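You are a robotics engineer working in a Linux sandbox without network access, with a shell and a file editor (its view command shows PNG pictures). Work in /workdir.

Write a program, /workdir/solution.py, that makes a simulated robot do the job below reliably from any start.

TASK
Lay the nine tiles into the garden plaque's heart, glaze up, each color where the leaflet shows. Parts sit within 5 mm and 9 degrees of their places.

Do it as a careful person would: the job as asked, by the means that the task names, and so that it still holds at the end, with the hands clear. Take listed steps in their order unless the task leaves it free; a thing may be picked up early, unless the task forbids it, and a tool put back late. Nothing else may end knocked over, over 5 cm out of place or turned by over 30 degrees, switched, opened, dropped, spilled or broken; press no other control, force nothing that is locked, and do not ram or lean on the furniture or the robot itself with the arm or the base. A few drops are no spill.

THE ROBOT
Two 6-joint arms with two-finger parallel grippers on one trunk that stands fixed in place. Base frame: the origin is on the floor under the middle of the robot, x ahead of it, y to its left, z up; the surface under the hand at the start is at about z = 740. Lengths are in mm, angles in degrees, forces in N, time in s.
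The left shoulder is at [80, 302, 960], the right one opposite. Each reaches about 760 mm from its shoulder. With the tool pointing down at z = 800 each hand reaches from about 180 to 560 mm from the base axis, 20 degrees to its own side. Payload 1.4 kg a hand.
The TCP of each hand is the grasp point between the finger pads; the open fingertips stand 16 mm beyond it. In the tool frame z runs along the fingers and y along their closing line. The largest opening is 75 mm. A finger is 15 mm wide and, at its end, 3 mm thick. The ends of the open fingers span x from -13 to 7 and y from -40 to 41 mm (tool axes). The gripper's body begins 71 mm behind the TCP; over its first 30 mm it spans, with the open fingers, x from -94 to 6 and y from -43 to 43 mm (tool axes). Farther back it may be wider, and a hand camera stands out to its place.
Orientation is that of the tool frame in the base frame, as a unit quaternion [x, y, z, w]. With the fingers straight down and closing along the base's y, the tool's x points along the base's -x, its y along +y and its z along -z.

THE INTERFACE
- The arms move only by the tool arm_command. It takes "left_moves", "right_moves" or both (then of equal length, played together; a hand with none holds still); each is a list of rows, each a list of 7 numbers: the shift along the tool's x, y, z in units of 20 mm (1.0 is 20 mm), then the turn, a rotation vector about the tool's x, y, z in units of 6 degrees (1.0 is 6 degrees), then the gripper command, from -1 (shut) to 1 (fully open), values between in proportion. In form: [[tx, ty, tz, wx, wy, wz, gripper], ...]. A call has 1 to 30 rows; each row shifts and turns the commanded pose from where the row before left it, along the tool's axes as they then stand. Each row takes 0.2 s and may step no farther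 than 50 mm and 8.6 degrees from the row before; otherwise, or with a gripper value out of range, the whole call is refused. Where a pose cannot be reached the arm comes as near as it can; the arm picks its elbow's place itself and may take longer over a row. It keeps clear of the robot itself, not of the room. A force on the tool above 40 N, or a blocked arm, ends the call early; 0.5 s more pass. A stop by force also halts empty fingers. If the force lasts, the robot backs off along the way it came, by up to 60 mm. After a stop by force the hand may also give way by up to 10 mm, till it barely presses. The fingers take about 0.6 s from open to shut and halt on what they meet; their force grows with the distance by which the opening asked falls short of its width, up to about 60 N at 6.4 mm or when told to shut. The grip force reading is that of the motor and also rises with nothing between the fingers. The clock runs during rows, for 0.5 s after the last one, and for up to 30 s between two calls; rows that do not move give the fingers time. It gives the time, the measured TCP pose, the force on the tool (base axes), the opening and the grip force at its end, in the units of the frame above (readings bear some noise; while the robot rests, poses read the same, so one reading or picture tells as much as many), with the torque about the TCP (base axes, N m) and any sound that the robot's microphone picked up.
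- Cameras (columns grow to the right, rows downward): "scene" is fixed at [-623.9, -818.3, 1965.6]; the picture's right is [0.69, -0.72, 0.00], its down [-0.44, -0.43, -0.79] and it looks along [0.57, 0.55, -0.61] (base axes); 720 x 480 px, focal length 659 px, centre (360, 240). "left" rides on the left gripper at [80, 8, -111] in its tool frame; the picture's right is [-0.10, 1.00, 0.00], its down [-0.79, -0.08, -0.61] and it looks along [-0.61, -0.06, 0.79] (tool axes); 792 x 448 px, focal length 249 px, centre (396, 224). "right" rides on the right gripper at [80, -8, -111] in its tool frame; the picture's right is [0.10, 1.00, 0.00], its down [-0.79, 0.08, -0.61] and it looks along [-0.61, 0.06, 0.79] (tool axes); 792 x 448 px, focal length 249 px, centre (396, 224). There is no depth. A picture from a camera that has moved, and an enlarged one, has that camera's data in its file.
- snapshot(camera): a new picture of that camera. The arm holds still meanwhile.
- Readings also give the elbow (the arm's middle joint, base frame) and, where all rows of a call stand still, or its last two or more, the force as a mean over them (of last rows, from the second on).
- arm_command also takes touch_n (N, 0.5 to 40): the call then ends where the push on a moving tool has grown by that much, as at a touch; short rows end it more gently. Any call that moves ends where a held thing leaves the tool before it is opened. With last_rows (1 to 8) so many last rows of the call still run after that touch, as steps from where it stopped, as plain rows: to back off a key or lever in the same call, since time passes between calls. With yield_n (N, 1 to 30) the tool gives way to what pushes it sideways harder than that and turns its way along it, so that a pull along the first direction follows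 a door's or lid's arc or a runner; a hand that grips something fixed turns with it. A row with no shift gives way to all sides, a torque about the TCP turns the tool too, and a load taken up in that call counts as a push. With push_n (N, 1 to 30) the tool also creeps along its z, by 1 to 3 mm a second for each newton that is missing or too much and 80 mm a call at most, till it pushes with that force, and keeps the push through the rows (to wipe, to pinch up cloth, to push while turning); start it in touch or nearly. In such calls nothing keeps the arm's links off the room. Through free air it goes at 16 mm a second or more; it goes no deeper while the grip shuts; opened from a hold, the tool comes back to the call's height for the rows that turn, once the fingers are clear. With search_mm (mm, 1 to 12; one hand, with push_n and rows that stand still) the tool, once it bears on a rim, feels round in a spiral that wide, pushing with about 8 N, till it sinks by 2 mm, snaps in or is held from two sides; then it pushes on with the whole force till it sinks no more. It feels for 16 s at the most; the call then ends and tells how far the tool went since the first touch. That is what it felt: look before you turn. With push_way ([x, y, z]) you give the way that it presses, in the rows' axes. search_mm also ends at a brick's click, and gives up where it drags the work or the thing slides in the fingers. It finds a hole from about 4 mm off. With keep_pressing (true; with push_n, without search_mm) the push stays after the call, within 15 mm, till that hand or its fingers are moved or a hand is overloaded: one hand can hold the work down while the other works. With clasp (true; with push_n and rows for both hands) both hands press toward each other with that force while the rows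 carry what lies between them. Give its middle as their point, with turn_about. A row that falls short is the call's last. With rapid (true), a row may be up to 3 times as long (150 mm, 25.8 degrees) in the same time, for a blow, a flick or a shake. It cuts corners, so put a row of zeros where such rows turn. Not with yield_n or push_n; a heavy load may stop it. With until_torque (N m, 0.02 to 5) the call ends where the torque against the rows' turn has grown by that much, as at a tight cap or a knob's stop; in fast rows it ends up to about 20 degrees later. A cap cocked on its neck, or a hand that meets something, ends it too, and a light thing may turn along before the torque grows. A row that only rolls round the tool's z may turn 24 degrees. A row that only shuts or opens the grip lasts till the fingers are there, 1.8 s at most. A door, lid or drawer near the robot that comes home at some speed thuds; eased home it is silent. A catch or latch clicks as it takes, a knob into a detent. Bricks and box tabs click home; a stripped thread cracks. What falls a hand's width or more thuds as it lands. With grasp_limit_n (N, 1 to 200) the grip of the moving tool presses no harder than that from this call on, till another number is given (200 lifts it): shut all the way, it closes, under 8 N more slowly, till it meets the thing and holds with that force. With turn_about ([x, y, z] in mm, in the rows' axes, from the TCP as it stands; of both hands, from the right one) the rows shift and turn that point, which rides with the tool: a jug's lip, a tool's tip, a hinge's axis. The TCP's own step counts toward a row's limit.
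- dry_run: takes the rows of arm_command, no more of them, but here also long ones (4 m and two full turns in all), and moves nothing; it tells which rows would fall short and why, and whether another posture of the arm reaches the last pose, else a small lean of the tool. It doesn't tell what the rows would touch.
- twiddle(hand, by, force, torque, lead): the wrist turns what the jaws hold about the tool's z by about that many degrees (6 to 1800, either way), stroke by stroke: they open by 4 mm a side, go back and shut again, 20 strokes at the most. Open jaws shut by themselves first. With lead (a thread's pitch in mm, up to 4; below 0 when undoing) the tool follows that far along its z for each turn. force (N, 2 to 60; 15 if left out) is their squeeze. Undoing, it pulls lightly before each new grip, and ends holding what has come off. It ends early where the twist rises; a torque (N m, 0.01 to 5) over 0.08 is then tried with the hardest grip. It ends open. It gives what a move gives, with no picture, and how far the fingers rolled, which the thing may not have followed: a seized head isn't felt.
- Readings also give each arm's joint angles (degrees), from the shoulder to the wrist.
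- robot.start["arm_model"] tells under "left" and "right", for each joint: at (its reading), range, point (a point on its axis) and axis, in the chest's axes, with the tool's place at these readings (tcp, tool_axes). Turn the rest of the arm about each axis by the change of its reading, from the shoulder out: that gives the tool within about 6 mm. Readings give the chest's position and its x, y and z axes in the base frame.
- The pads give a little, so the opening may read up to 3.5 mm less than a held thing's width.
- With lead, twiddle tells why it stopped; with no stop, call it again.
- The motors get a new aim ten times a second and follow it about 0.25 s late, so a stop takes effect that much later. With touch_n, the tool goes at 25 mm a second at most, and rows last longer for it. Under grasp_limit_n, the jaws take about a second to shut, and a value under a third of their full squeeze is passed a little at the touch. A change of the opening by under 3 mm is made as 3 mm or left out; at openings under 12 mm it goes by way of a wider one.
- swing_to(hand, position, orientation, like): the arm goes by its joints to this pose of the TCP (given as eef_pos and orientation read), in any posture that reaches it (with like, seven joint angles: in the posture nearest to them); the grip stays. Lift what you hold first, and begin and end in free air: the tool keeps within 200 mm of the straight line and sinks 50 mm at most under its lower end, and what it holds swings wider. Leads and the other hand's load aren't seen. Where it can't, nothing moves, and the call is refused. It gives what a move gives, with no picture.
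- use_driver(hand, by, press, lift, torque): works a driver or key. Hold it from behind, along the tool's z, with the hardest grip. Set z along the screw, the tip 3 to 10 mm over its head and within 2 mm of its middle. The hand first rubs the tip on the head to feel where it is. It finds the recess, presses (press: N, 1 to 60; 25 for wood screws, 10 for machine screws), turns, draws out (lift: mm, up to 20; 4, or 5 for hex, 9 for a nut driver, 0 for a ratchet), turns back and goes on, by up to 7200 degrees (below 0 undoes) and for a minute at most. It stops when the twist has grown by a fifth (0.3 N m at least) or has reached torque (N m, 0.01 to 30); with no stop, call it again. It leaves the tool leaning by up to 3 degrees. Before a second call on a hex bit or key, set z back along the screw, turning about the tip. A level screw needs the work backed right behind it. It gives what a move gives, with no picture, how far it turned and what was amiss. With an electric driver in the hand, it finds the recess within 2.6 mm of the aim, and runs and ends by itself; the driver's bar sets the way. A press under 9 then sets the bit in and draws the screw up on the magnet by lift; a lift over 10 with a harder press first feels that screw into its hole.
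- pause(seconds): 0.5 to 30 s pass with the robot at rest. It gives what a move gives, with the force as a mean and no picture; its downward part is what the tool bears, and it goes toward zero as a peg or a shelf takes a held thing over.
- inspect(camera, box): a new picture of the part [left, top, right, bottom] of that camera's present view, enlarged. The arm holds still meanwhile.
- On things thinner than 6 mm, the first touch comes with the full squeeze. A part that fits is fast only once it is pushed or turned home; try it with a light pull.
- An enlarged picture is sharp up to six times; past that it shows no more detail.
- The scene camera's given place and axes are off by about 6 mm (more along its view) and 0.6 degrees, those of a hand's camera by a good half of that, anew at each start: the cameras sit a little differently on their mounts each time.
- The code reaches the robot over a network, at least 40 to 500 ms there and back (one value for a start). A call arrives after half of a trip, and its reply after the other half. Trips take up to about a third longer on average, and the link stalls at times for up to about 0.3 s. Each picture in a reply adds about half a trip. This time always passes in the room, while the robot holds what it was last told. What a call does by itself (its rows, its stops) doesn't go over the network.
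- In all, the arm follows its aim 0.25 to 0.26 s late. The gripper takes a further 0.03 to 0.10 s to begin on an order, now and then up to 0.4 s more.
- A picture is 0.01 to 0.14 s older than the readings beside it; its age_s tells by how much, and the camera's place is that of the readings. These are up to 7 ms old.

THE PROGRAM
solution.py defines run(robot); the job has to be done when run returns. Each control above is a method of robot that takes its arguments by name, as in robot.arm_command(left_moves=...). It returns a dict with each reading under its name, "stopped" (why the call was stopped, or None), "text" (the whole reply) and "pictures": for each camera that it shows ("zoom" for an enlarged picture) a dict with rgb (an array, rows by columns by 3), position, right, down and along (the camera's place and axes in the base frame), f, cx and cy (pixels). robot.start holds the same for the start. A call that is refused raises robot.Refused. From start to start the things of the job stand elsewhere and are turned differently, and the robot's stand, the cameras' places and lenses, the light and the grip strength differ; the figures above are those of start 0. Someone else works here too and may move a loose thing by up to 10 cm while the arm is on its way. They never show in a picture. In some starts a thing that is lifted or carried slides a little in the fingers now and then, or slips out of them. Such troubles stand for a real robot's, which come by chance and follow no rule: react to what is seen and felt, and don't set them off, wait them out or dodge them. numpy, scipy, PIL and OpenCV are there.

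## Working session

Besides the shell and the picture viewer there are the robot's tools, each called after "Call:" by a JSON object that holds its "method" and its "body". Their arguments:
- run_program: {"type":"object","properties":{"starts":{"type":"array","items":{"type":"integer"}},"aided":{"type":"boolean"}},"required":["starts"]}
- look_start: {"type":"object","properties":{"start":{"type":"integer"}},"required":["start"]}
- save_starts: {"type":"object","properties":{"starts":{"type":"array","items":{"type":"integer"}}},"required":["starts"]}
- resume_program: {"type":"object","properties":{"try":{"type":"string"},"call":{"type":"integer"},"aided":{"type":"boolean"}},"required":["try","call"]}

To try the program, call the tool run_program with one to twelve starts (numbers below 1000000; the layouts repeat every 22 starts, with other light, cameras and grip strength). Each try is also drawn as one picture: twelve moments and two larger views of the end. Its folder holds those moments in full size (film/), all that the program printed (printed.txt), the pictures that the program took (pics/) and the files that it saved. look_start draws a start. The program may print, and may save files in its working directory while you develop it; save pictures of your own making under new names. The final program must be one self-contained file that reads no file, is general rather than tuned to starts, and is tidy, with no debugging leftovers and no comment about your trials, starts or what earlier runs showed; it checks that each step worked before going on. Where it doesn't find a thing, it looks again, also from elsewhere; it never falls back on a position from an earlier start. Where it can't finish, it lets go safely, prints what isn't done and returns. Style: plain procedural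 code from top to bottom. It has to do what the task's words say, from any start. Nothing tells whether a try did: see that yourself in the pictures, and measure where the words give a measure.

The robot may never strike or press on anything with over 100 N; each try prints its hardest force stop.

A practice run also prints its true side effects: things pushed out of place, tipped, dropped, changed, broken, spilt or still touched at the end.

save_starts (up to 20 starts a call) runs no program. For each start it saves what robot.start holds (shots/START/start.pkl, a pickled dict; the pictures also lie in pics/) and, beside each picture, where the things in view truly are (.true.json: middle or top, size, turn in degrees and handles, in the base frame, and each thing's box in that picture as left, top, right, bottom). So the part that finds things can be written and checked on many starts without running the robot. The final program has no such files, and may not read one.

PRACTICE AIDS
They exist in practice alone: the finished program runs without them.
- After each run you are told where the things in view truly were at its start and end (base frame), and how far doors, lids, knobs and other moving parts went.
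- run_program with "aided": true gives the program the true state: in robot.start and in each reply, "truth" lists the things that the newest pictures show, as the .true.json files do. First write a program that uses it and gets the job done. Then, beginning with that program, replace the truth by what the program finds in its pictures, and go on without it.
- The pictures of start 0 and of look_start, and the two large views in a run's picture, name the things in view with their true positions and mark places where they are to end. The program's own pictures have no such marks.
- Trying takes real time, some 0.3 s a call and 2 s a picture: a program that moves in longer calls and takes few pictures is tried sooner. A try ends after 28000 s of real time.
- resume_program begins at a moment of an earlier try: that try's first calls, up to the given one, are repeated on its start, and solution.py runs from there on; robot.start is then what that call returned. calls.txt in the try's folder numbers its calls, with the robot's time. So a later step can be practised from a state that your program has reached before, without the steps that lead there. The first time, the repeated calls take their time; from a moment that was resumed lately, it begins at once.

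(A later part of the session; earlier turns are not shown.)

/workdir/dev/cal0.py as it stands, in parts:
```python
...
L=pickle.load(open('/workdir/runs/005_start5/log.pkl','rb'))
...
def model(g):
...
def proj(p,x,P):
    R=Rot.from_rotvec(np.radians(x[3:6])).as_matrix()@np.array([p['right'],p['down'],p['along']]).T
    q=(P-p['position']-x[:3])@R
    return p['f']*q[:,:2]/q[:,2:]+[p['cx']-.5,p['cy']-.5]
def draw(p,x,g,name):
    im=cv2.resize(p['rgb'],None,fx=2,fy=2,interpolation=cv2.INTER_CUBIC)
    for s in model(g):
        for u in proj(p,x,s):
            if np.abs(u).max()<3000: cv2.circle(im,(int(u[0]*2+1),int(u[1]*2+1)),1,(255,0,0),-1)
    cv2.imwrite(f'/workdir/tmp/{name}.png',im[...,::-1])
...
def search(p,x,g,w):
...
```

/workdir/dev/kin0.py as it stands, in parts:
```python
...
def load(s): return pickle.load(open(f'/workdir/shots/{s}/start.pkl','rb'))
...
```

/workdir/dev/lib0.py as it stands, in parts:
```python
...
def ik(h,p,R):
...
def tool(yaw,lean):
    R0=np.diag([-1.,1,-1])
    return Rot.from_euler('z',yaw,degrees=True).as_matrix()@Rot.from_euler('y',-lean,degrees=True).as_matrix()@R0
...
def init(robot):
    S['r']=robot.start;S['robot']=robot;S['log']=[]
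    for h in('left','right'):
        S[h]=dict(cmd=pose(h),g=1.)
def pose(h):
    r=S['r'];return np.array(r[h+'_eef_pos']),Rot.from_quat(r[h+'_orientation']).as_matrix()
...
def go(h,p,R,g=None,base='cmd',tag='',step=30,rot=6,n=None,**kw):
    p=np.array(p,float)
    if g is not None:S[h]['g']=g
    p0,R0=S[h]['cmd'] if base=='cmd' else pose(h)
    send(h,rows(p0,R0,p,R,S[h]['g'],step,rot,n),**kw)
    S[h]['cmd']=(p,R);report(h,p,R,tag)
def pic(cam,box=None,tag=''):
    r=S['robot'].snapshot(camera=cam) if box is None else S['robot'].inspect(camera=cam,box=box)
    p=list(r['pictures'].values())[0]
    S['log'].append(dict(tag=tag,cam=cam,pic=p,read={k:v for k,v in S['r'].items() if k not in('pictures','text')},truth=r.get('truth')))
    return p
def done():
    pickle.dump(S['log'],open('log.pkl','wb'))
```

View /workdir/tmp/c3.png

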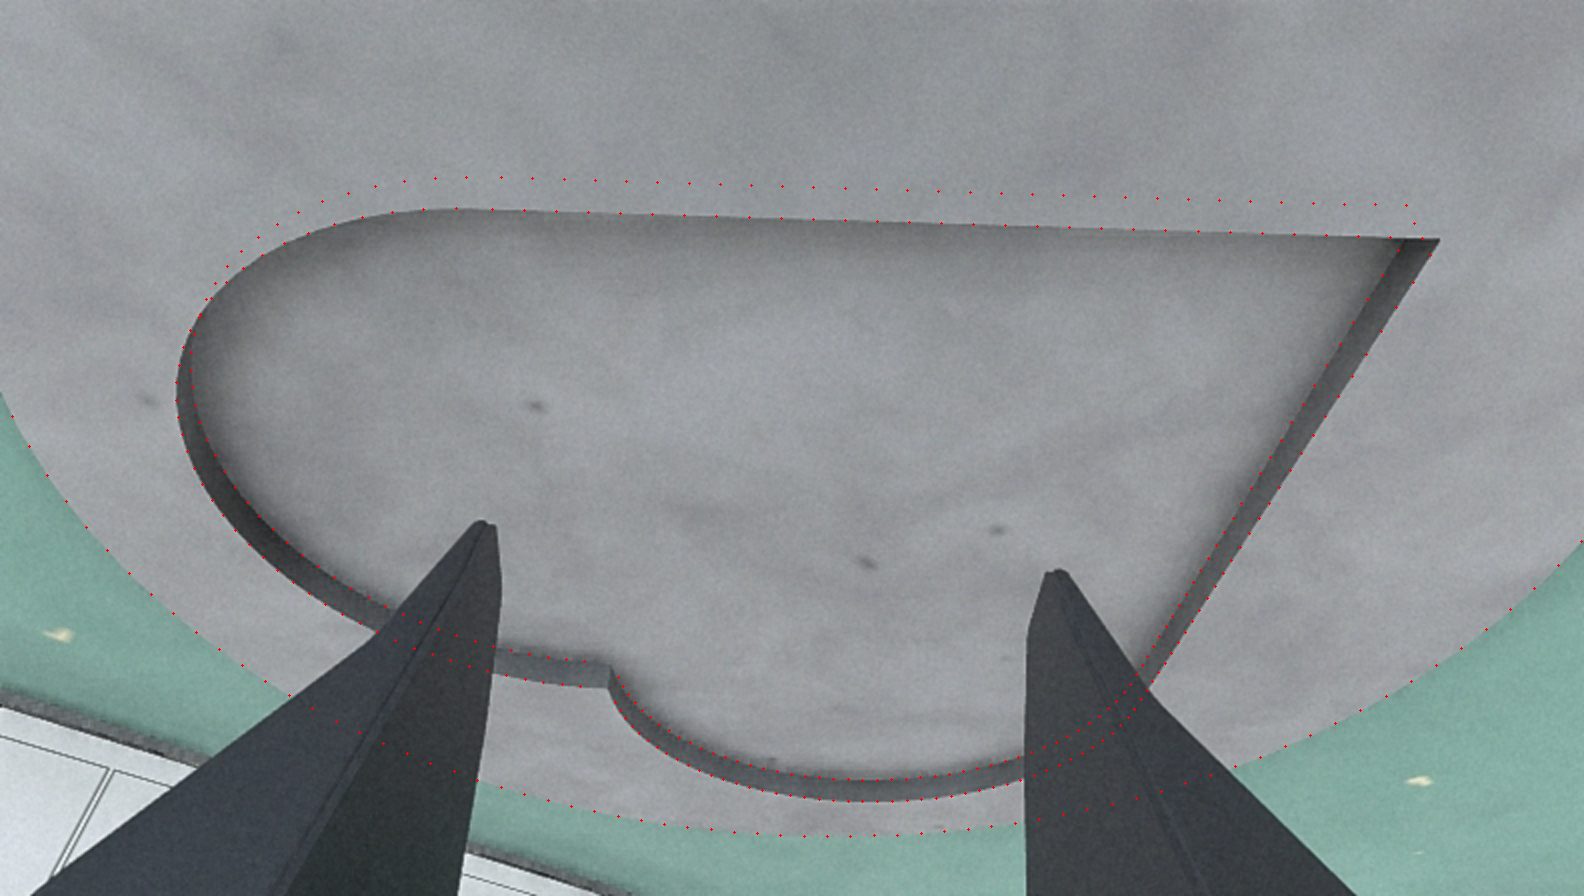

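```bash
cd /workdir; cat > dev/cal1.py <<'E'
from cal0 import *
import json
from PIL import Image
def loadpic(f):
    p=json.load(open(f+'.json'));p={k:np.array(v) for k,v in p.items()};p['rgb']=np.array(Image.open(f+'.png').convert('RGB'));return p
pics=[L[1]['pic'],L[2]['pic'],L[3]['pic'],loadpic('/workdir/runs/004_start5/pics/007_zoom'),L[0]['pic'],L[4]['pic']]
g=np.array([54,0,-94.6,6,119.])
def hp(u,v,z=758): return [*(np.array([515+g[2],50])+u*U+v*V),z]
X=[np.array([4,3,-12,1.7,-1.3,1.5]) for p in pics]
X[3]=np.zeros(6)
X[3][:3]=least_squares(lambda t:np.r_[(proj(pics[3],np.r_[t,0,0,0],np.array([hp(0,0),hp(108,108)]))-[[236,335],[427,146]]).ravel(),t*.01],np.zeros(3)).x
for i,p in enumerate(pics):
    x=X[i];x0=x.copy()
    for w in (10,8,6,4,3):
        r=search(p,x,g,w)
        def f(x): return np.concatenate([(((proj(p,x,s)-m)*n).sum(1))[ok] for k,(s,(m,n,ok)) in enumerate(zip(model(g),r)) if not 4<=k<8]+[(x-x0)*[.1,.1,.1,.5,.5,.5]])
        x=least_squares(f,x,loss='cauchy',f_scale=w/5).x
    X[i]=x;print(i,x,np.median(np.abs(f(x))))
ids=[0,1,2,3]
for w in (4,3,2,2):
    rs={i:search(pics[i],X[i],g,w) for i in ids}
    def f(y):
        gg=np.r_[y[:4],119]
        return np.concatenate([(((proj(pics[i],y[4+6*j:10+6*j],s)-m)*n).sum(1))[ok] for j,i in enumerate(ids) for s,(m,n,ok) in zip(model(gg),rs[i])])
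    y=least_squares(f,np.r_[g[:4],np.concatenate([X[i] for i in ids])],loss='cauchy',f_scale=.4).x
    g[:4]=y[:4]
    for j,i in enumerate(ids):X[i]=y[4+6*j:10+6*j]
    print(g,np.median(np.abs(f(y))))
for i in range(6): print(X[i]);draw(pics[i],X[i],g,f'c{i}')
E
cd dev; python3 cal1.py
```

```text
0 [ 0.93 15.19 -3.12 -2.47 -0.24  1.69] 1.4253856496047923
1 [  1.49   2.61 -17.38   1.49  -0.95   1.21] 0.2444110316503524
2 [  4.36   3.65 -14.34   1.71  -1.37   1.45] 0.22420801482807295
3 [  8.76  -0.3  -13.27   0.1   -0.35  -0.28] 0.25521913736941215
4 [  0.81   5.13 -19.04   2.56  -1.46   1.33] 0.24299537782097616
5 [  5.05   5.73 -10.64   1.23  -1.7    2.12] 0.23015850830531098
[ 53.55   0.35 -93.75   5.9  119.  ] 0.1610848898695627
[ 53.56   0.33 -93.76   5.92 119.  ] 0.15390201277434548
[ 53.56   0.33 -93.77   5.91 119.  ] 0.08655575765161216
[ 53.55   0.34 -93.75   5.92 119.  ] 0.14003043266206228
[ 8.08 14.35  1.67 -3.02  1.27  2.9 ]
[  1.99   2.33 -17.25   1.45  -0.9    1.43]
[  4.65   4.01 -14.78   1.74  -1.41   1.46]
[  8.73   0.62 -14.8    0.07  -0.4   -0.27]
[  0.81   5.13 -19.04   2.56  -1.46   1.33]
[  5.05   5.73 -10.64   1.23  -1.7    2.12]
```

View /workdir/tmp/c3.png

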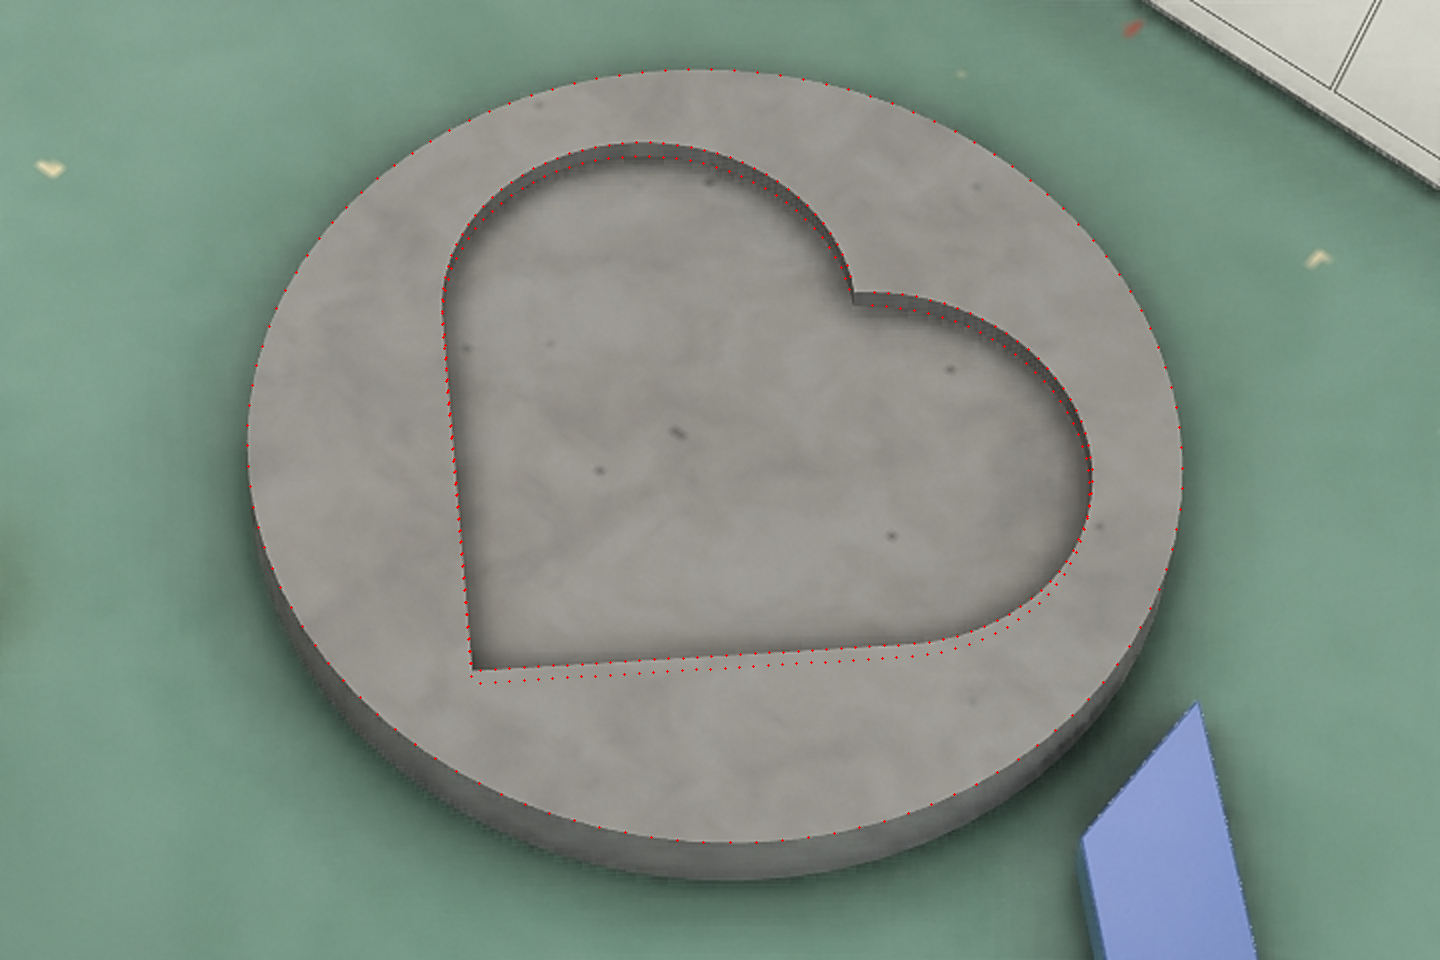

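```bash
cd /workdir; cat dev/lib0.py > solution.py; cat >> solution.py <<'E'
def boxat(p,P,z):
    q=np.array([p['right'],p['down'],p['along']])@(np.array(P)-p['position'])
    u=p['f']*q[:2]/q[2]+[p['cx'],p['cy']];H,W=p['rgb'].shape[:2]
    a=np.clip(u-[W/2/z,H/2/z],0,[W-W/z,H-H/z])
    return [int(a[0]),int(a[1]),int(a[0]+W/z),int(a[1]+H/z)]
def run(robot):
    init(robot);t0=time.time();print(time.time())
    T={t['name'].split()[0]:t for t in robot.start['truth']}
    P=np.array(T['garden']['centre'])
    home={h:pose(h) for h in('left','right')}
    for h in('left','right'):
        pic(h,[300,150,498,262],'fing')
    go('left',[400,100,930],tool(0,0),tag='l')
    go('right',[370,-30,920],tool(70,50),tag='r')
    p=pic('right',tag='side');pic('right',boxat(p,[400,100,935],4),'side')
    go('left',[400,100,930],tool(0,0),g=-1,n=6,tag='l');pic('right',boxat(p,[400,100,925],6),'side');pic('left',[330,160,462,235],'shut')
    go('left',[400,100,930],tool(-70,0),g=-.3,tag='l');pic('right',boxat(p,[400,100,925],6),'side');pic('left',[330,160,462,235],'half')
    go('left',[400,100,930],tool(-70,0),g=1,n=4,tag='l');pic('right',tag='side');pic('scene',boxat(robot.start['pictures']['scene'],[380,40,950],2.5))
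    go('right',[300,-350,950],tool(0,0))
    go('left',[300,350,950],tool(0,0))
    rng=np.random.default_rng(1)
    for h,s in(('left',1),('right',-1)):
        k=0
        while k<14:
            p=P+[rng.uniform(-150,40),rng.uniform(-80,80)+s*40,rng.uniform(70,170)]
            az=np.degrees(np.arctan2(p[1]-300*s,p[0]-60))
            R=tool(az+rng.uniform(-100,100),rng.uniform(-25,35))
            q,D=ik(h,p,R)
            if q is None or D>508 or abs(q[4])>84 or abs(q[6])>110: continue
            c=p+R@[80,8*s,-111];d=(P-c)@R@np.array([-.61,0,.79])/np.linalg.norm(P-c)
            if d<.9 or ((P-c)@R@np.array([-.79,0,-.61]))>10: continue
            go(h,p,R,tag='cal');pic(h,tag='cal');k+=1
        go(h,[300,350*s,950],tool(0,0))
        go(h,[420,250*s,1000],tool(-10*s,-10));pic(h,tag='survey')
        for n,t in T.items():
            if 'mosaic' in t['name'] and (n in('blue','red','purple','white'))==(s<0):
                c=np.array(t['centre']);az=np.degrees(np.arctan2(c[1]-300*s,c[0]-60))
                for lean in range(0,50,5):
                    R=tool(az,lean);q,D=ik(h,c+[0,0,65],R)
                    if q is not None and D<505 and abs(q[4])<86:break
                else: continue
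                go(h,c+[0,0,65],R,tag=n);p=pic(h,tag='wide '+n);pic(h,boxat(p,c+[0,0,12],3),tag='tile '+n)
        go(h,[300,350*s,950],tool(0,0))
    print('real',time.time()-t0,time.time())
    done()
E
```

```text
(no output)
```

Call:
{"method": "run_program", "body": {"starts": [1,8,14], "aided": true}}

```text
start 1: the program ran to its end; ended at 124 s after 108 calls; force stops 1, the hardest at 40 N; side effects: none; picture: runs/006_start1/film.png
truly, at the start (base frame, mm): teal mosaic tile middle [458.0, 222.0, 747.0], turned -165.0 degrees; orange mosaic tile middle [585.0, 304.0, 747.0], turned -124.0 degrees; green mosaic tile middle [552.0, 171.0, 747.0], turned -132.0 degrees; yellow mosaic tile middle [634.0, 167.0, 747.0], turned -161.0 degrees; pink mosaic tile middle [369.0, 264.0, 747.0], turned 166.0 degrees; blue mosaic tile middle [287.0, -51.0, 747.0], turned 82.0 degrees; red mosaic tile middle [603.0, -331.0, 747.0], turned -76.0 degrees; purple mosaic tile middle [388.0, -213.0, 747.0], turned -3.0 degrees; white mosaic tile middle [495.0, -229.0, 747.0], turned -11.0 degrees; garden plaque middle [515.0, 0.0, 749.0], turned -90.0 degrees
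truly, at the end (base frame, mm): teal mosaic tile middle [458.0, 222.0, 747.0], turned -165.0 degrees; orange mosaic tile middle [585.0, 304.0, 747.0], turned -124.0 degrees; green mosaic tile middle [552.0, 171.0, 747.0], turned -132.0 degrees; yellow mosaic tile middle [634.0, 167.0, 747.0], turned -161.0 degrees; pink mosaic tile middle [369.0, 264.0, 747.0], turned 166.0 degrees; blue mosaic tile middle [287.0, -51.0, 747.0], turned 82.0 degrees; red mosaic tile middle [603.0, -331.0, 747.0], turned -76.0 degrees; purple mosaic tile middle [388.0, -213.0, 747.0], turned -3.0 degrees; white mosaic tile middle [495.0, -229.0, 747.0], turned -11.0 degrees; garden plaque middle [515.0, 0.0, 749.0], turned -90.0 degrees
 -26.84  39.02 -17.44 -23.32 201.68] D 501 F [5.6, 2.5, -0.4] w 74.9 0.0
cal t 94.6 pos [441.6 -36.7 895.6] err [-76.39  39.91  13.93] [  -1.51   65.4  -166.93] dq [  2.97 -14.06  24.58  -1.45  11.26 178.92] D 482 F [-2.1, -1.5, -1.6] w 74.9 0.1
cal t 95.5 pos [453.7 -43.7 898.2] err [ 19.72 -64.92  58.45] [  13.34   46.66 -140.45] dq [-16.83  -7.15   2.5   21.42  -9.89 129.18] D 443 F [-6.3, -1.9, -1.5] w 74.9 0.1
cal t 96.3 pos [453.5 -44.6 896.7] err [18.12 23.11  6.  ] [ 24.1   25.71 -87.58] dq [ -9.07   2.29  -0.32   7.63 -24.67  82.17] D 436 F [-3.8, -1.3, -0.5] w 74.9 0.1
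cal t 97.8 pos [492.7 -41.8 872.1] err [ 44.82 -17.48   3.22] [ 23.73  26.87 -88.37] dq [-14.25   2.18   0.73   3.6  -19.19  79.64] D 458 F [1.5, 1.3, -0.4] w 74.9 0.1
cal t 99.5 pos [495.8 -43.2 874.3] err [ 68.23 -20.3  -17.56] [ 16.53  11.39 -59.02] dq [-11.28  -8.52  25.87 -26.97 -18.42  50.16] D 492 F [7.1, 2.9, -0.3] w 74.9 0.1
cal t 105.3 pos [ 486.  -102.2  869.6] err [ 17.95 -41.13 -36.01] [ 16.55  11.59 -60.84] dq [-12.44  -9.08  26.52 -32.78 -12.41  54.08] D 490 F [11.9, 1.9, 0.6] w 74.9 0.0
 t 109.8 pos [ 155.6 -110.3  925.3] err [-144.4  239.7  -24.7] [ 18.22  10.98 -59.71] dq [ 49.08 -33.88  37.58 -16.51 -15.8  111.18] D 354 F [5.4, 1.0, 2.4] w 74.9 0.1
 t 111.6 pos [ 296.1 -180.3  946.6] err [-123.9   69.7  -53.4] [ 17.23  10.64 -59.64] dq [ -5.05 -40.06  77.38 -41.21 -27.5   52.62] D 506 F [-5.3, 1.8, -2.5] w 74.9 0.1
blue t 114.5 pos [406.2  84.3 848.4] err [119.2 135.3  36.4] [ 18.55  11.23 -60.15] dq [ -8.55  21.91 -43.7    8.69 -16.1   54.1 ] D 373 F [-10.1, -7.4, -1.7] w 74.9 0.1
red t 118.3 pos [ 356.1 -220.7  766.4] err [-246.9  110.3  -45.6] [ 44.61  17.41 -53.98] dq [ -3.63 -33.56  90.09 -50.23 -28.9   61.9 ] D 492 F [3.4, 12.4, 20.5] w 73.3 0.0
STOP stopped in row 8 (right hand): the force on the tool passed its limit at 40 N (the readings are from after the stop); the commanded pose is now the measured one
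purple t 120.5 pos [ 337.7 -162.   767. ] err [-50.3  51.  -45. ] [ 16.66   0.45 -67.28] dq [ -1.76  -9.54  33.74 -35.61 -11.    67.1 ] D 375 F [2.1, 1.2, -0.2] w 74.9 0.0
white t 122.1 pos [ 350.7 -234.7  763.9] err [-144.3   -5.7  -48.1] [ 22.74   7.87 -68.56] dq [-15.47 -25.94  69.26 -47.12 -22.3   54.7 ] D 474 F [-4.8, 7.8, 10.0] w 74.6 0.0
 t 124.4 pos [ 218.8 -191.1  844.5] err [ -81.2  158.9 -105.5] [ 16.99  -0.36 -64.81] dq [ 21.68 -24.18  49.68 -37.11 -11.3   87.98] D 354 F [3.9, -2.0, 1.2] w 74.9 0.0
real 256.27006220817566 1798368426.4500744

start 8: the program ran to its end; ended at 185 s after 108 calls; force stops 0; side effects: none; picture: runs/006_start8/film.png
truly, at the start (base frame, mm): teal mosaic tile middle [312.0, 127.0, 747.0], turned 68.0 degrees; orange mosaic tile middle [405.0, 398.0, 747.0], turned -58.0 degrees; green mosaic tile middle [546.0, 240.0, 747.0], turned -54.0 degrees; yellow mosaic tile middle [558.0, 341.0, 747.0], turned 176.0 degrees; pink mosaic tile middle [456.0, 262.0, 747.0], turned 15.0 degrees; blue mosaic tile middle [482.0, -174.0, 747.0], turned -83.0 degrees; red mosaic tile middle [302.0, -179.0, 747.0], turned -149.0 degrees; purple mosaic tile middle [473.0, -322.0, 747.0], turned -53.0 degrees; white mosaic tile middle [620.0, -173.0, 747.0], turned 140.0 degrees; garden plaque middle [515.0, 50.0, 749.0], turned -90.0 degrees
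truly, at the end (base frame, mm): teal mosaic tile middle [312.0, 127.0, 747.0], turned 68.0 degrees; orange mosaic tile middle [405.0, 398.0, 747.0], turned -58.0 degrees; green mosaic tile middle [546.0, 240.0, 747.0], turned -54.0 degrees; yellow mosaic tile middle [558.0, 341.0, 747.0], turned 176.0 degrees; pink mosaic tile middle [456.0, 262.0, 747.0], turned 15.0 degrees; blue mosaic tile middle [482.0, -174.0, 747.0], turned -83.0 degrees; red mosaic tile middle [302.0, -179.0, 747.0], turned -149.0 degrees; white mosaic tile middle [620.0, -173.0, 747.0], turned 140.0 degrees; garden plaque middle [515.0, 50.0, 749.0], turned -90.0 degrees; green candle jar middle [465.0, -565.0, 771.0], turned -90.0 degrees; purple candle jar middle [515.0, -480.0, 771.0], turned -90.0 degrees; leaflet middle [814.0, 50.0, 873.0], turned -90.0 degrees; blue candle jar middle [560.0, -565.0, 771.0], turned -90.0 degrees
.18   1.92   7.02] D 505 F [7.3, 3.8, -0.2] w 75.0 0.0
cal t 140.2 pos [ 430.7 -111.5  899.4] err [ -4.68 -93.79   8.7 ] [  1.05  -1.04 -17.66] dq [ -9.93 -14.22  20.76  -6.53   1.54   7.69] D 462 F [2.1, 0.9, -0.8] w 75.0 0.1
cal t 142.4 pos [453.9 -77.2 882.8] err [   6.02 -102.88   13.92] [  0.23  -0.8  -18.35] dq [-10.36 -16.11  24.84  -8.83   2.41   7.75] D 487 F [-6.7, -4.5, -0.8] w 75.0 0.0
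cal t 145.2 pos [ 386.5 -115.1  854.5] err [ -8.6  -77.03   6.95] [  0.38  -0.65 -17.96] dq [ -7.85 -11.47  14.92  -5.42   4.18   9.2 ] D 369 F [6.0, 3.3, -0.8] w 75.0 0.1
cal t 147.8 pos [416.2 -61.3 885.4] err [  9.61 -87.21  13.41] [  1.22  -1.34 -17.38] dq [ -9.7  -15.38  23.41  -9.57   1.29   7.56] D 484 F [-7.9, -5.8, -2.5] w 75.0 0.1
cal t 151.6 pos [ 422.9 -140.4  878.6] err [-12.73 -89.12   7.15] [  0.29  -0.99 -17.92] dq [ -9.95 -14.54  20.77 -10.79   2.28   8.51] D 422 F [7.6, 2.7, 0.8] w 75.0 0.0
cal t 155.3 pos [475.6 -80.1 897.4] err [   7.24 -106.62   14.39] [  1.27  -1.4  -17.56] dq [-10.15 -14.14  20.04  -6.76   3.24   6.85] D 458 F [-9.1, -7.1, -2.5] w 75.0 0.0
cal t 159.6 pos [ 426.5 -134.5  838.3] err [-12.07 -91.39  11.8 ] [  0.84  -1.68 -17.91] dq [-10.26 -15.8   23.86 -13.56   1.14   8.39] D 435 F [-0.4, 1.7, -0.7] w 75.0 0.1
 t 164.8 pos [ 199.5 -384.4  948.6] err [-100.5  -34.4   -1.4] [  1.27  -1.15 -17.38] dq [-19.52 -18.78  17.08   1.09  -1.5   -2.12] D 354 F [1.8, 2.0, -1.9] w 75.0 0.2
 t 166.9 pos [ 326.4 -335.3  998.6] err [-93.6 -85.3  -1.4] [  0.9   -3.15 -18.69] dq [-16.45 -31.36  47.78 -19.51  -1.3    2.12] D 506 F [-5.3, 0.4, -2.8] w 75.0 0.0
blue t 169.9 pos [ 420.2 -280.8  820.8] err [ -61.8 -106.8    8.8] [  1.23  -2.84 -18.45] dq [-14.32 -21.84  36.46 -17.63  -0.5    4.2 ] D 473 F [0.6, -1.2, 2.0] w 75.0 0.1
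red t 173.3 pos [ 248.9 -227.2  807. ] err [-53.1 -48.2  -5. ] [  0.84  -2.05 -18.76] dq [ -7.67 -13.96  19.65  -7.99   0.2   11.  ] D 309 F [4.7, -0.5, -0.6] w 75.0 0.0
purple t 176.8 pos [ 362.6 -417.5  813.2] err [-110.4  -95.5    1.2] [  0.49  -3.12 -18.87] dq [-18.75 -20.66  34.78 -17.02  -1.1    0.1 ] D 447 F [-7.4, 3.4, 0.3] w 75.0 0.1
white t 180.3 pos [ 546.2 -324.8  823.2] err [ -73.8 -151.8   11.2] [  0.95  -1.9  -18.72] dq [-15.78 -26.33  46.88 -22.45   0.6    3.1 ] D 500 F [-9.7, 0.6, 0.8] w 75.0 0.1
 t 185.0 pos [ 188.1 -391.1  942.4] err [-111.9  -41.1   -7.6] [  0.58  -3.22 -18.88] dq [-23.32 -22.18  20.58  -1.11  -1.8   -4.42] D 354 F [1.2, 2.0, 1.2] w 75.0 0.0
real 321.1845645904541 1798368491.2954504

start 14: the program ran to its end; ended at 134 s after 99 calls; force stops 1, the hardest at 44 N; side effects: none; picture: runs/006_start14/film.png
truly, at the start (base frame, mm): teal mosaic tile middle [318.0, 93.0, 747.0], turned -68.0 degrees; orange mosaic tile middle [401.0, 196.0, 747.0], turned 122.0 degrees; green mosaic tile middle [626.0, 168.0, 747.0], turned -117.0 degrees; yellow mosaic tile middle [514.0, 279.0, 747.0], turned 173.0 degrees; pink mosaic tile middle [449.0, 357.0, 747.0], turned 107.0 degrees; blue mosaic tile middle [514.0, -210.0, 747.0], turned 66.0 degrees; red mosaic tile middle [358.0, -264.0, 747.0], turned -59.0 degrees; purple mosaic tile middle [520.0, -366.0, 747.0], turned 179.0 degrees; white mosaic tile middle [661.0, -321.0, 747.0], turned -85.0 degrees; garden plaque middle [515.0, 0.0, 749.0], turned -90.0 degrees; green candle jar middle [465.0, -615.0, 771.0], turned -90.0 degrees; purple candle jar middle [515.0, -530.0, 771.0], turned -90.0 degrees; blue candle jar middle [560.0, -615.0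, 771.0], turned -90.0 degrees
truly, at the end (base frame, mm): teal mosaic tile middle [318.0, 93.0, 747.0], turned -68.0 degrees; orange mosaic tile middle [401.0, 196.0, 747.0], turned 122.0 degrees; green mosaic tile middle [626.0, 168.0, 747.0], turned -117.0 degrees; yellow mosaic tile middle [514.0, 279.0, 747.0], turned 173.0 degrees; pink mosaic tile middle [449.0, 357.0, 747.0], turned 107.0 degrees; blue mosaic tile middle [514.0, -210.0, 747.0], turned 66.0 degrees; red mosaic tile middle [358.0, -264.0, 747.0], turned -59.0 degrees; purple mosaic tile middle [520.0, -366.0, 747.0], turned 179.0 degrees; white mosaic tile middle [661.0, -321.0, 747.0], turned -85.0 degrees
08  0.31] dq [-0.21 -0.61  0.4  -0.47 -0.52 -0.57] D 429 F [1.4, 1.3, -0.5] w 75.1 0.1
cal t 102.2 pos [432.2 -31.5 914.6] err [-1.43 -0.1   3.  ] [-0.11 -0.9   0.56] dq [ 0.29 -1.04  0.88 -0.57  0.46 -0.35] D 468 F [-12.6, -4.4, -2.4] w 75.1 0.1
cal t 104.4 pos [443.3 -34.3 896.6] err [-58.54  22.59  48.82] [  4.97  -6.66 146.97] dq [-11.85 -26.94  38.92 -17.54 -23.52 201.68] D 501 F [4.7, 2.5, -0.5] w 75.1 0.0
cal t 105.6 pos [443.6 -34.9 896.2] err [-74.39  41.71  14.53] [  -0.64   65.69 -166.68] dq [  2.97 -14.06  24.58  -2.05  11.16 179.12] D 482 F [0.1, 0.9, -0.8] w 75.1 0.0
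cal t 106.8 pos [447.3 -39.8 897.2] err [ 13.32 -61.02  57.45] [  13.26   46.3  -139.77] dq [-15.93  -8.15   4.2   20.52  -9.59 129.38] D 443 F [-1.4, -0.3, -0.1] w 75.1 0.1
cal t 108.0 pos [448.3 -40.8 899.8] err [12.92 26.91  9.1 ] [ 24.17  25.13 -86.57] dq [ -8.27   1.19   0.88   7.13 -24.17  82.07] D 436 F [-6.1, -1.4, -1.6] w 75.1 0.1
cal t 110.0 pos [487.6 -38.4 876.8] err [ 39.72 -14.08   7.92] [ 23.59  26.38 -87.24] dq [-13.55   0.78   1.93   3.3  -18.79  79.24] D 458 F [-7.5, -2.2, 0.0] w 75.1 0.0
cal t 112.0 pos [491.8 -38.9 879.3] err [ 64.23 -16.   -12.56] [ 16.69  10.28 -58.36] dq [-10.48  -9.92  27.07 -27.67 -17.72  50.26] D 492 F [11.7, 3.6, -0.4] w 75.1 0.0
cal t 118.2 pos [481.5 -98.1 875.3] err [ 13.45 -37.03 -30.31] [ 16.85  10.66 -59.91] dq [-11.64 -10.68  28.02 -33.38 -11.81  53.98] D 490 F [7.7, 2.3, -0.6] w 75.1 0.0
 t 123.0 pos [ 151.  -109.4  925.2] err [-149.   240.6  -24.8] [ 18.66  10.23 -58.27] dq [ 50.78 -34.98  37.98 -16.71 -15.1  111.68] D 354 F [4.7, 0.3, 3.0] w 75.1 0.0
 t 124.9 pos [ 292.1 -178.2  950.1] err [-127.9   71.8  -49.9] [ 17.1    9.62 -59.13] dq [ -4.35 -41.66  77.98 -41.21 -27.1   53.02] D 506 F [-6.4, 0.5, -1.5] w 75.1 0.1
red t 127.3 pos [252.5 -70.2 793.1] err [-105.5  193.8  -18.9] [ 18.57  10.17 -58.44] dq [ 25.71  -9.76  28.63 -30.36 -16.8   86.4 ] D 337 F [1.7, -0.3, 2.0] w 75.1 0.1
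STOP stopped in row 10 (right hand): the force on the tool passed its limit at 44 N (the readings are from after the stop); the commanded pose is now the measured one
white t 130.6 pos [ 288.5 -172.6  768.6] err [-372.5  148.4  -43.4] [ 47.94  45.57 -54.46] dq [  4.2  -35.74  90.33 -22.59 -29.9   70.5 ] D 485 F [4.2, -0.9, -4.5] w 75.1 0.1
 t 134.2 pos [ 170.7 -157.7 1039.1] err [-129.3  192.3   89.1] [ 38.9   34.08 -55.94] dq [  7.98 -25.78  22.38  18.29 -47.8   61.18] D 354 F [-0.5, 0.8, -2.7] w 75.1 0.1
real 259.3899517059326 1798368429.5771413
```

```bash
cd /workdir; ls runs; for d in $(ls -d runs/* | tail -3); do head -1 $d/printed.txt; tail -1 $d/printed.txt; grep -c STOP $d/printed.txt; done
```

```text
002_start1
004_start5
005_start5
006_start1
006_start14
006_start8
1798368170.180012
real 256.27006220817566 1798368426.4500744
1
1798368170.1871903
real 259.3899517059326 1798368429.5771413
1
1798368170.1108859
real 321.1845645904541 1798368491.2954504
0
```

```bash
cd /workdir; ls runs/006_start8/pics | grep png | head -20; cut -c1-200 runs/006_start8/printed.txt | head -32; python3 - <<'E'
import pickle,numpy as np,cv2
L=pickle.load(open('runs/006_start8/log.pkl','rb'))
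print([l['tag'] for l in L])
a=[cv2.resize(l['pic']['rgb'],(792,448)) for l in L[:10]]
g=lambda x:(255*(x/255.)**.6).astype(np.uint8)
cv2.imwrite('tmp/f1.png',g(np.vstack([np.hstack([a[0],a[1]]),np.hstack([a[5],a[7]])]))[...,::-1])
cv2.imwrite('tmp/f2.png',g(np.vstack([np.hstack([a[2],a[3]]),np.hstack([a[4],a[6]]),np.hstack([a[8],a[9]])]))[...,::-1])
E
```

```text
000_left.png
000_right.png
000_scene.png
001_zoom.png
002_zoom.png
006_right.png
007_zoom.png
009_zoom.png
010_zoom.png
013_zoom.png
014_zoom.png
016_right.png
017_zoom.png
023_left.png
026_left.png
028_left.png
031_left.png
033_left.png
036_left.png
038_left.png
1798368170.1108859
l t 2.7 pos [398.9 100.4 932.9] err [-1.1  0.4  2.9] [-0.57 -0.23 -0.23] dq [-0.11 -0.8   0.64 -0.34 -0.4  -0.31] D 463 F [-9.3, 6.2, -4.3] w 75.0 0.0
r t 6.6 pos [371.3 -28.3 925.7] err [1.3 1.7 5.7] [-0.09 -0.32 -0.11] dq [ 0.26 -0.33 -0.9   0.98  0.5   0.24] D 300 F [-0.7, 0.8, 2.9] w 75.0 0.0
l t 10.2 pos [399.2 100.1 932.6] err [-0.8  0.1  2.6] [-0.57 -0.11  0.  ] dq [-0.11 -0.6   0.34 -0.14 -0.4  -0.21] D 463 F [-1.7, 0.8, 0.6] w 0.0 41.4
l t 14.6 pos [400.7 102.  925.1] err [ 0.7  2.  -4.9] [0.37 0.72 0.62] dq [-0.31  0.89 -0.18  0.19 -0.1   0.29] D 460 F [9.5, -6.1, 1.5] w 26.0 0.1
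l t 17.9 pos [399.6 101.1 925.2] err [-0.4  1.1 -4.8] [0.46 0.66 0.52] dq [-0.21  0.79 -0.18  0.19  0.    0.29] D 460 F [5.0, -3.9, 1.2] w 75.0 0.0
 t 22.8 pos [ 299.6 -348.1  948.8] err [-0.4  1.9 -1.2] [ 0.11 -0.23  0.8 ] dq [ 0.38 -0.28  0.58 -0.41 -0.1  -0.42] D 354 F [-0.4, 1.3, -2.2] w 75.0 0.0
 t 26.1 pos [301.3 351.3 949.4] err [ 1.3  1.3 -0.6] [ 0.34  0.23 -0.46] dq [-0.02  0.42 -0.32 -0.01  0.3  -0.52] D 354 F [6.8, 0.7, 2.5] w 75.0 0.1
cal t 30.4 pos [503.4  99.7 850.3] err [0.69 3.1  3.61] [ 0.57 -0.58  0.94] dq [-0.13 -1.    0.74 -0.53  0.86  0.8 ] D 453 F [-12.7, 4.2, -1.0] w 75.0 0.1
cal t 36.0 pos [462.8  29.6 885.1] err [-0.25  1.06  3.75] [-0.68 -0.02 -0.24] dq [-0.29 -0.75  0.63 -0.27 -0.46 -0.48] D 491 F [-12.8, 8.8, -2.4] w 75.0 0.0
cal t 40.5 pos [488.3 145.1 873.3] err [ 1.45 -1.32 -4.99] [ 0.51 -0.   -0.06] dq [ 0.31  0.81 -0.23 -0.48  0.59  0.11] D 423 F [3.5, -1.5, -0.8] w 75.0 0.0
cal t 44.7 pos [415.9  12.7 885.1] err [-1.17  1.57  1.53] [-0.34 -0.2  -0.27] dq [-0.07 -0.91  1.1  -0.68 -0.23 -0.33] D 427 F [-4.3, 6.1, -1.3] w 75.0 0.1
cal t 46.8 pos [420.1  42.9 877.1] err [ 1.54 -1.53 -5.83] [-0.02  0.33 -0.35] dq [-0.08  1.   -0.23 -0.56 -0.33 -0.36] D 411 F [4.8, -4.5, -0.5] w 75.0 0.1
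cal t 50.9 pos [392.   86.8 911.1] err [-1.6  -0.35  2.63] [ 0.08 -0.59  0.06] dq [ 0.36 -0.73  0.5  -0.25  0.56  0.42] D 422 F [-5.7, 2.5, -1.9] w 75.0 0.0
cal t 55.1 pos [496.1  39.4 862.1] err [-0.25  0.83  3.47] [-0.68 -0.34  0.68] dq [-0.15 -1.12  1.29 -0.72 -0.35  0.42] D 500 F [-5.6, 5.2, 0.0] w 75.0 0.1
cal t 61.5 pos [412.6  23.  838.7] err [-1.2   1.29 -6.08] [ 0.55  0.96 -0.17] dq [-0.12  1.05 -0.45  0.39 -0.25 -0.34] D 433 F [0.8, -0.8, 0.0] w 75.0 0.1
cal t 65.1 pos [475.3 143.6 895.4] err [-1.14 -0.75  3.75] [ 0.16 -0.67  0.07] dq [ 0.32 -0.96  0.82 -0.33  0.4   0.4 ] D 489 F [-12.1, 4.0, -3.7] w 75.0 0.1
cal t 70.1 pos [459.9  18.  860.1] err [-0.82  5.32 -8.26] [0.99 0.98 0.16] dq [-0.42  0.89  0.07  0.37  0.46 -0.27] D 494 F [-4.4, 2.6, -2.6] w 75.0 0.0
cal t 72.2 pos [460.1  20.4 868.7] err [ 10.21 -49.1    1.99] [ -2.62  -4.14 146.56] dq [-11.86  12.13 -24.77  10.67 -18.   134.16] D 484 F [7.7, -3.4, 1.0] w 75.0 0.1
cal t 75.6 pos [456.7  49.  849.1] err [-24.5   33.58  11.42] [-3.7   9.91 88.31] dq [ -5.99 -17.46  31.14  -2.2   -6.43  82.56] D 507 F [7.5, -3.2, 0.7] w 75.0 0.0
cal t 80.4 pos [430.2  69.3 853.4] err [-71.1   15.09  20.99] [ -5.49   2.84 116.45] dq [-12.01  -0.73  -4.03  11.72 -22.74 103.03] D 503 F [-14.1, 7.1, -1.0] w 75.0 0.1
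cal t 85.2 pos [450.   17.1 843.6] err [ 34.78 -39.03  14.83] [-5.08 14.29 72.22] dq [ -3.54  17.32 -33.27  32.67 -12.08  68.91] D 416 F [0.6, 1.6, -1.8] w 75.0 0.2
 t 87.5 pos [363.3  20.  897.1] err [  63.3 -330.   -52.9] [ 2.99  6.24 80.98] dq [ 45.28  27.92 -24.02   0.09  -4.9  126.08] D 354 F [5.6, -1.8, 0.3] w 75.0 0.1
 t 89.6 pos [477.6 119.6 934.6] err [  57.6 -130.4  -65.4] [ 1.95  5.37 82.79] dq [  4.95   2.54  11.58 -19.11 -13.2   87.52] D 506 F [10.2, -1.9, 2.7] w 75.0 0.1
teal t 91.6 pos [499.3  86.8 886.9] err [187.3 -40.2  74.9] [ -0.66  13.83 101.49] dq [-17.57  34.44 -75.41  45.07 -11.5   84.  ] D 342 F [-8.6, 2.5, -1.7] w 75.0 0.1
orange t 94.7 pos [334.3 112.6 898.1] err [ -70.7 -285.4   86.1] [-1.73 13.32 78.62] dq [ 37.66 -22.72  15.08  12.04 -11.6  116.2 ] D 394 F [7.2, -1.2, 0.3] w 75.0 0.0
green t 98.4 pos [510.6 218.  861. ] err [-35.4 -22.   49. ] [-3.08 12.67 79.95] dq [ -3.94 -11.04  12.07   9.27  -5.2   75.8 ] D 502 F [-14.8, -0.3, -1.8] w 75.0 0.0
yellow t 101.3 pos [413.8 248.  861.7] err [-144.2  -93.    49.7] [-1.84 13.97 79.27] dq [  6.11 -30.25  43.32   4.83   0.3   85.1 ] D 491 F [8.0, -0.2, 0.2] w 75.0 0.1
pink t 104.3 pos [475.7 140.2 877.9] err [  19.7 -121.8   65.9] [-2.29 12.22 79.93] dq [  6.22   1.93 -16.25  19.62 -10.1   86.  ] D 432 F [-12.9, 1.7, -1.4] w 75.0 0.1
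 t 107.5 pos [417.4  68.7 972.5] err [ 117.4 -281.3   22.5] [-1.74 12.91 77.86] dq [ 32.68  32.72 -46.92  18.49 -11.3  110.48] D 354 F [1.7, -0.6, -1.4] w 75.0 0.1
cal t 110.8 pos [ 358.  -129.4  925. ] err [-18.75 -74.28   9.68] [  1.31  -0.58 -21.88] dq [ -8.83 -13.38  18.56  -5.93  -1.23  12.96] D 465 F [-4.8, -5.8, -2.3] w 75.0 0.1
cal t 113.6 pos [ 488.4 -181.8  912.3] err [ -34.89 -120.07   10.54] [  0.25  -0.34 -20.88] dq [-12.21 -25.42  40.91 -20.09   2.15   9.37] D 498 F [-0.7, 1.7, -0.3] w 75.0 0.0
['fing', 'fing', 'side', 'side', 'side', 'shut', 'side', 'half', 'side', '', 'cal', 'cal', 'cal', 'cal', 'cal', 'cal', 'cal', 'cal', 'cal', 'cal', 'cal', 'cal', 'cal', 'cal', 'survey', 'wide teal', 'tile teal', 'wide orange', 'tile orange', 'wide green', 'tile green', 'wide yellow', 'tile yellow', 'wide pink', 'tile pink', 'cal', 'cal', 'cal', 'cal', 'cal', 'cal', 'cal', 'cal', 'cal', 'cal', 'cal', 'cal', 'cal', 'cal', 'survey', 'wide blue', 'tile blue', 'wide red', 'tile red', 'wide purple', 'tile purple', 'wide white', 'tile white']
```

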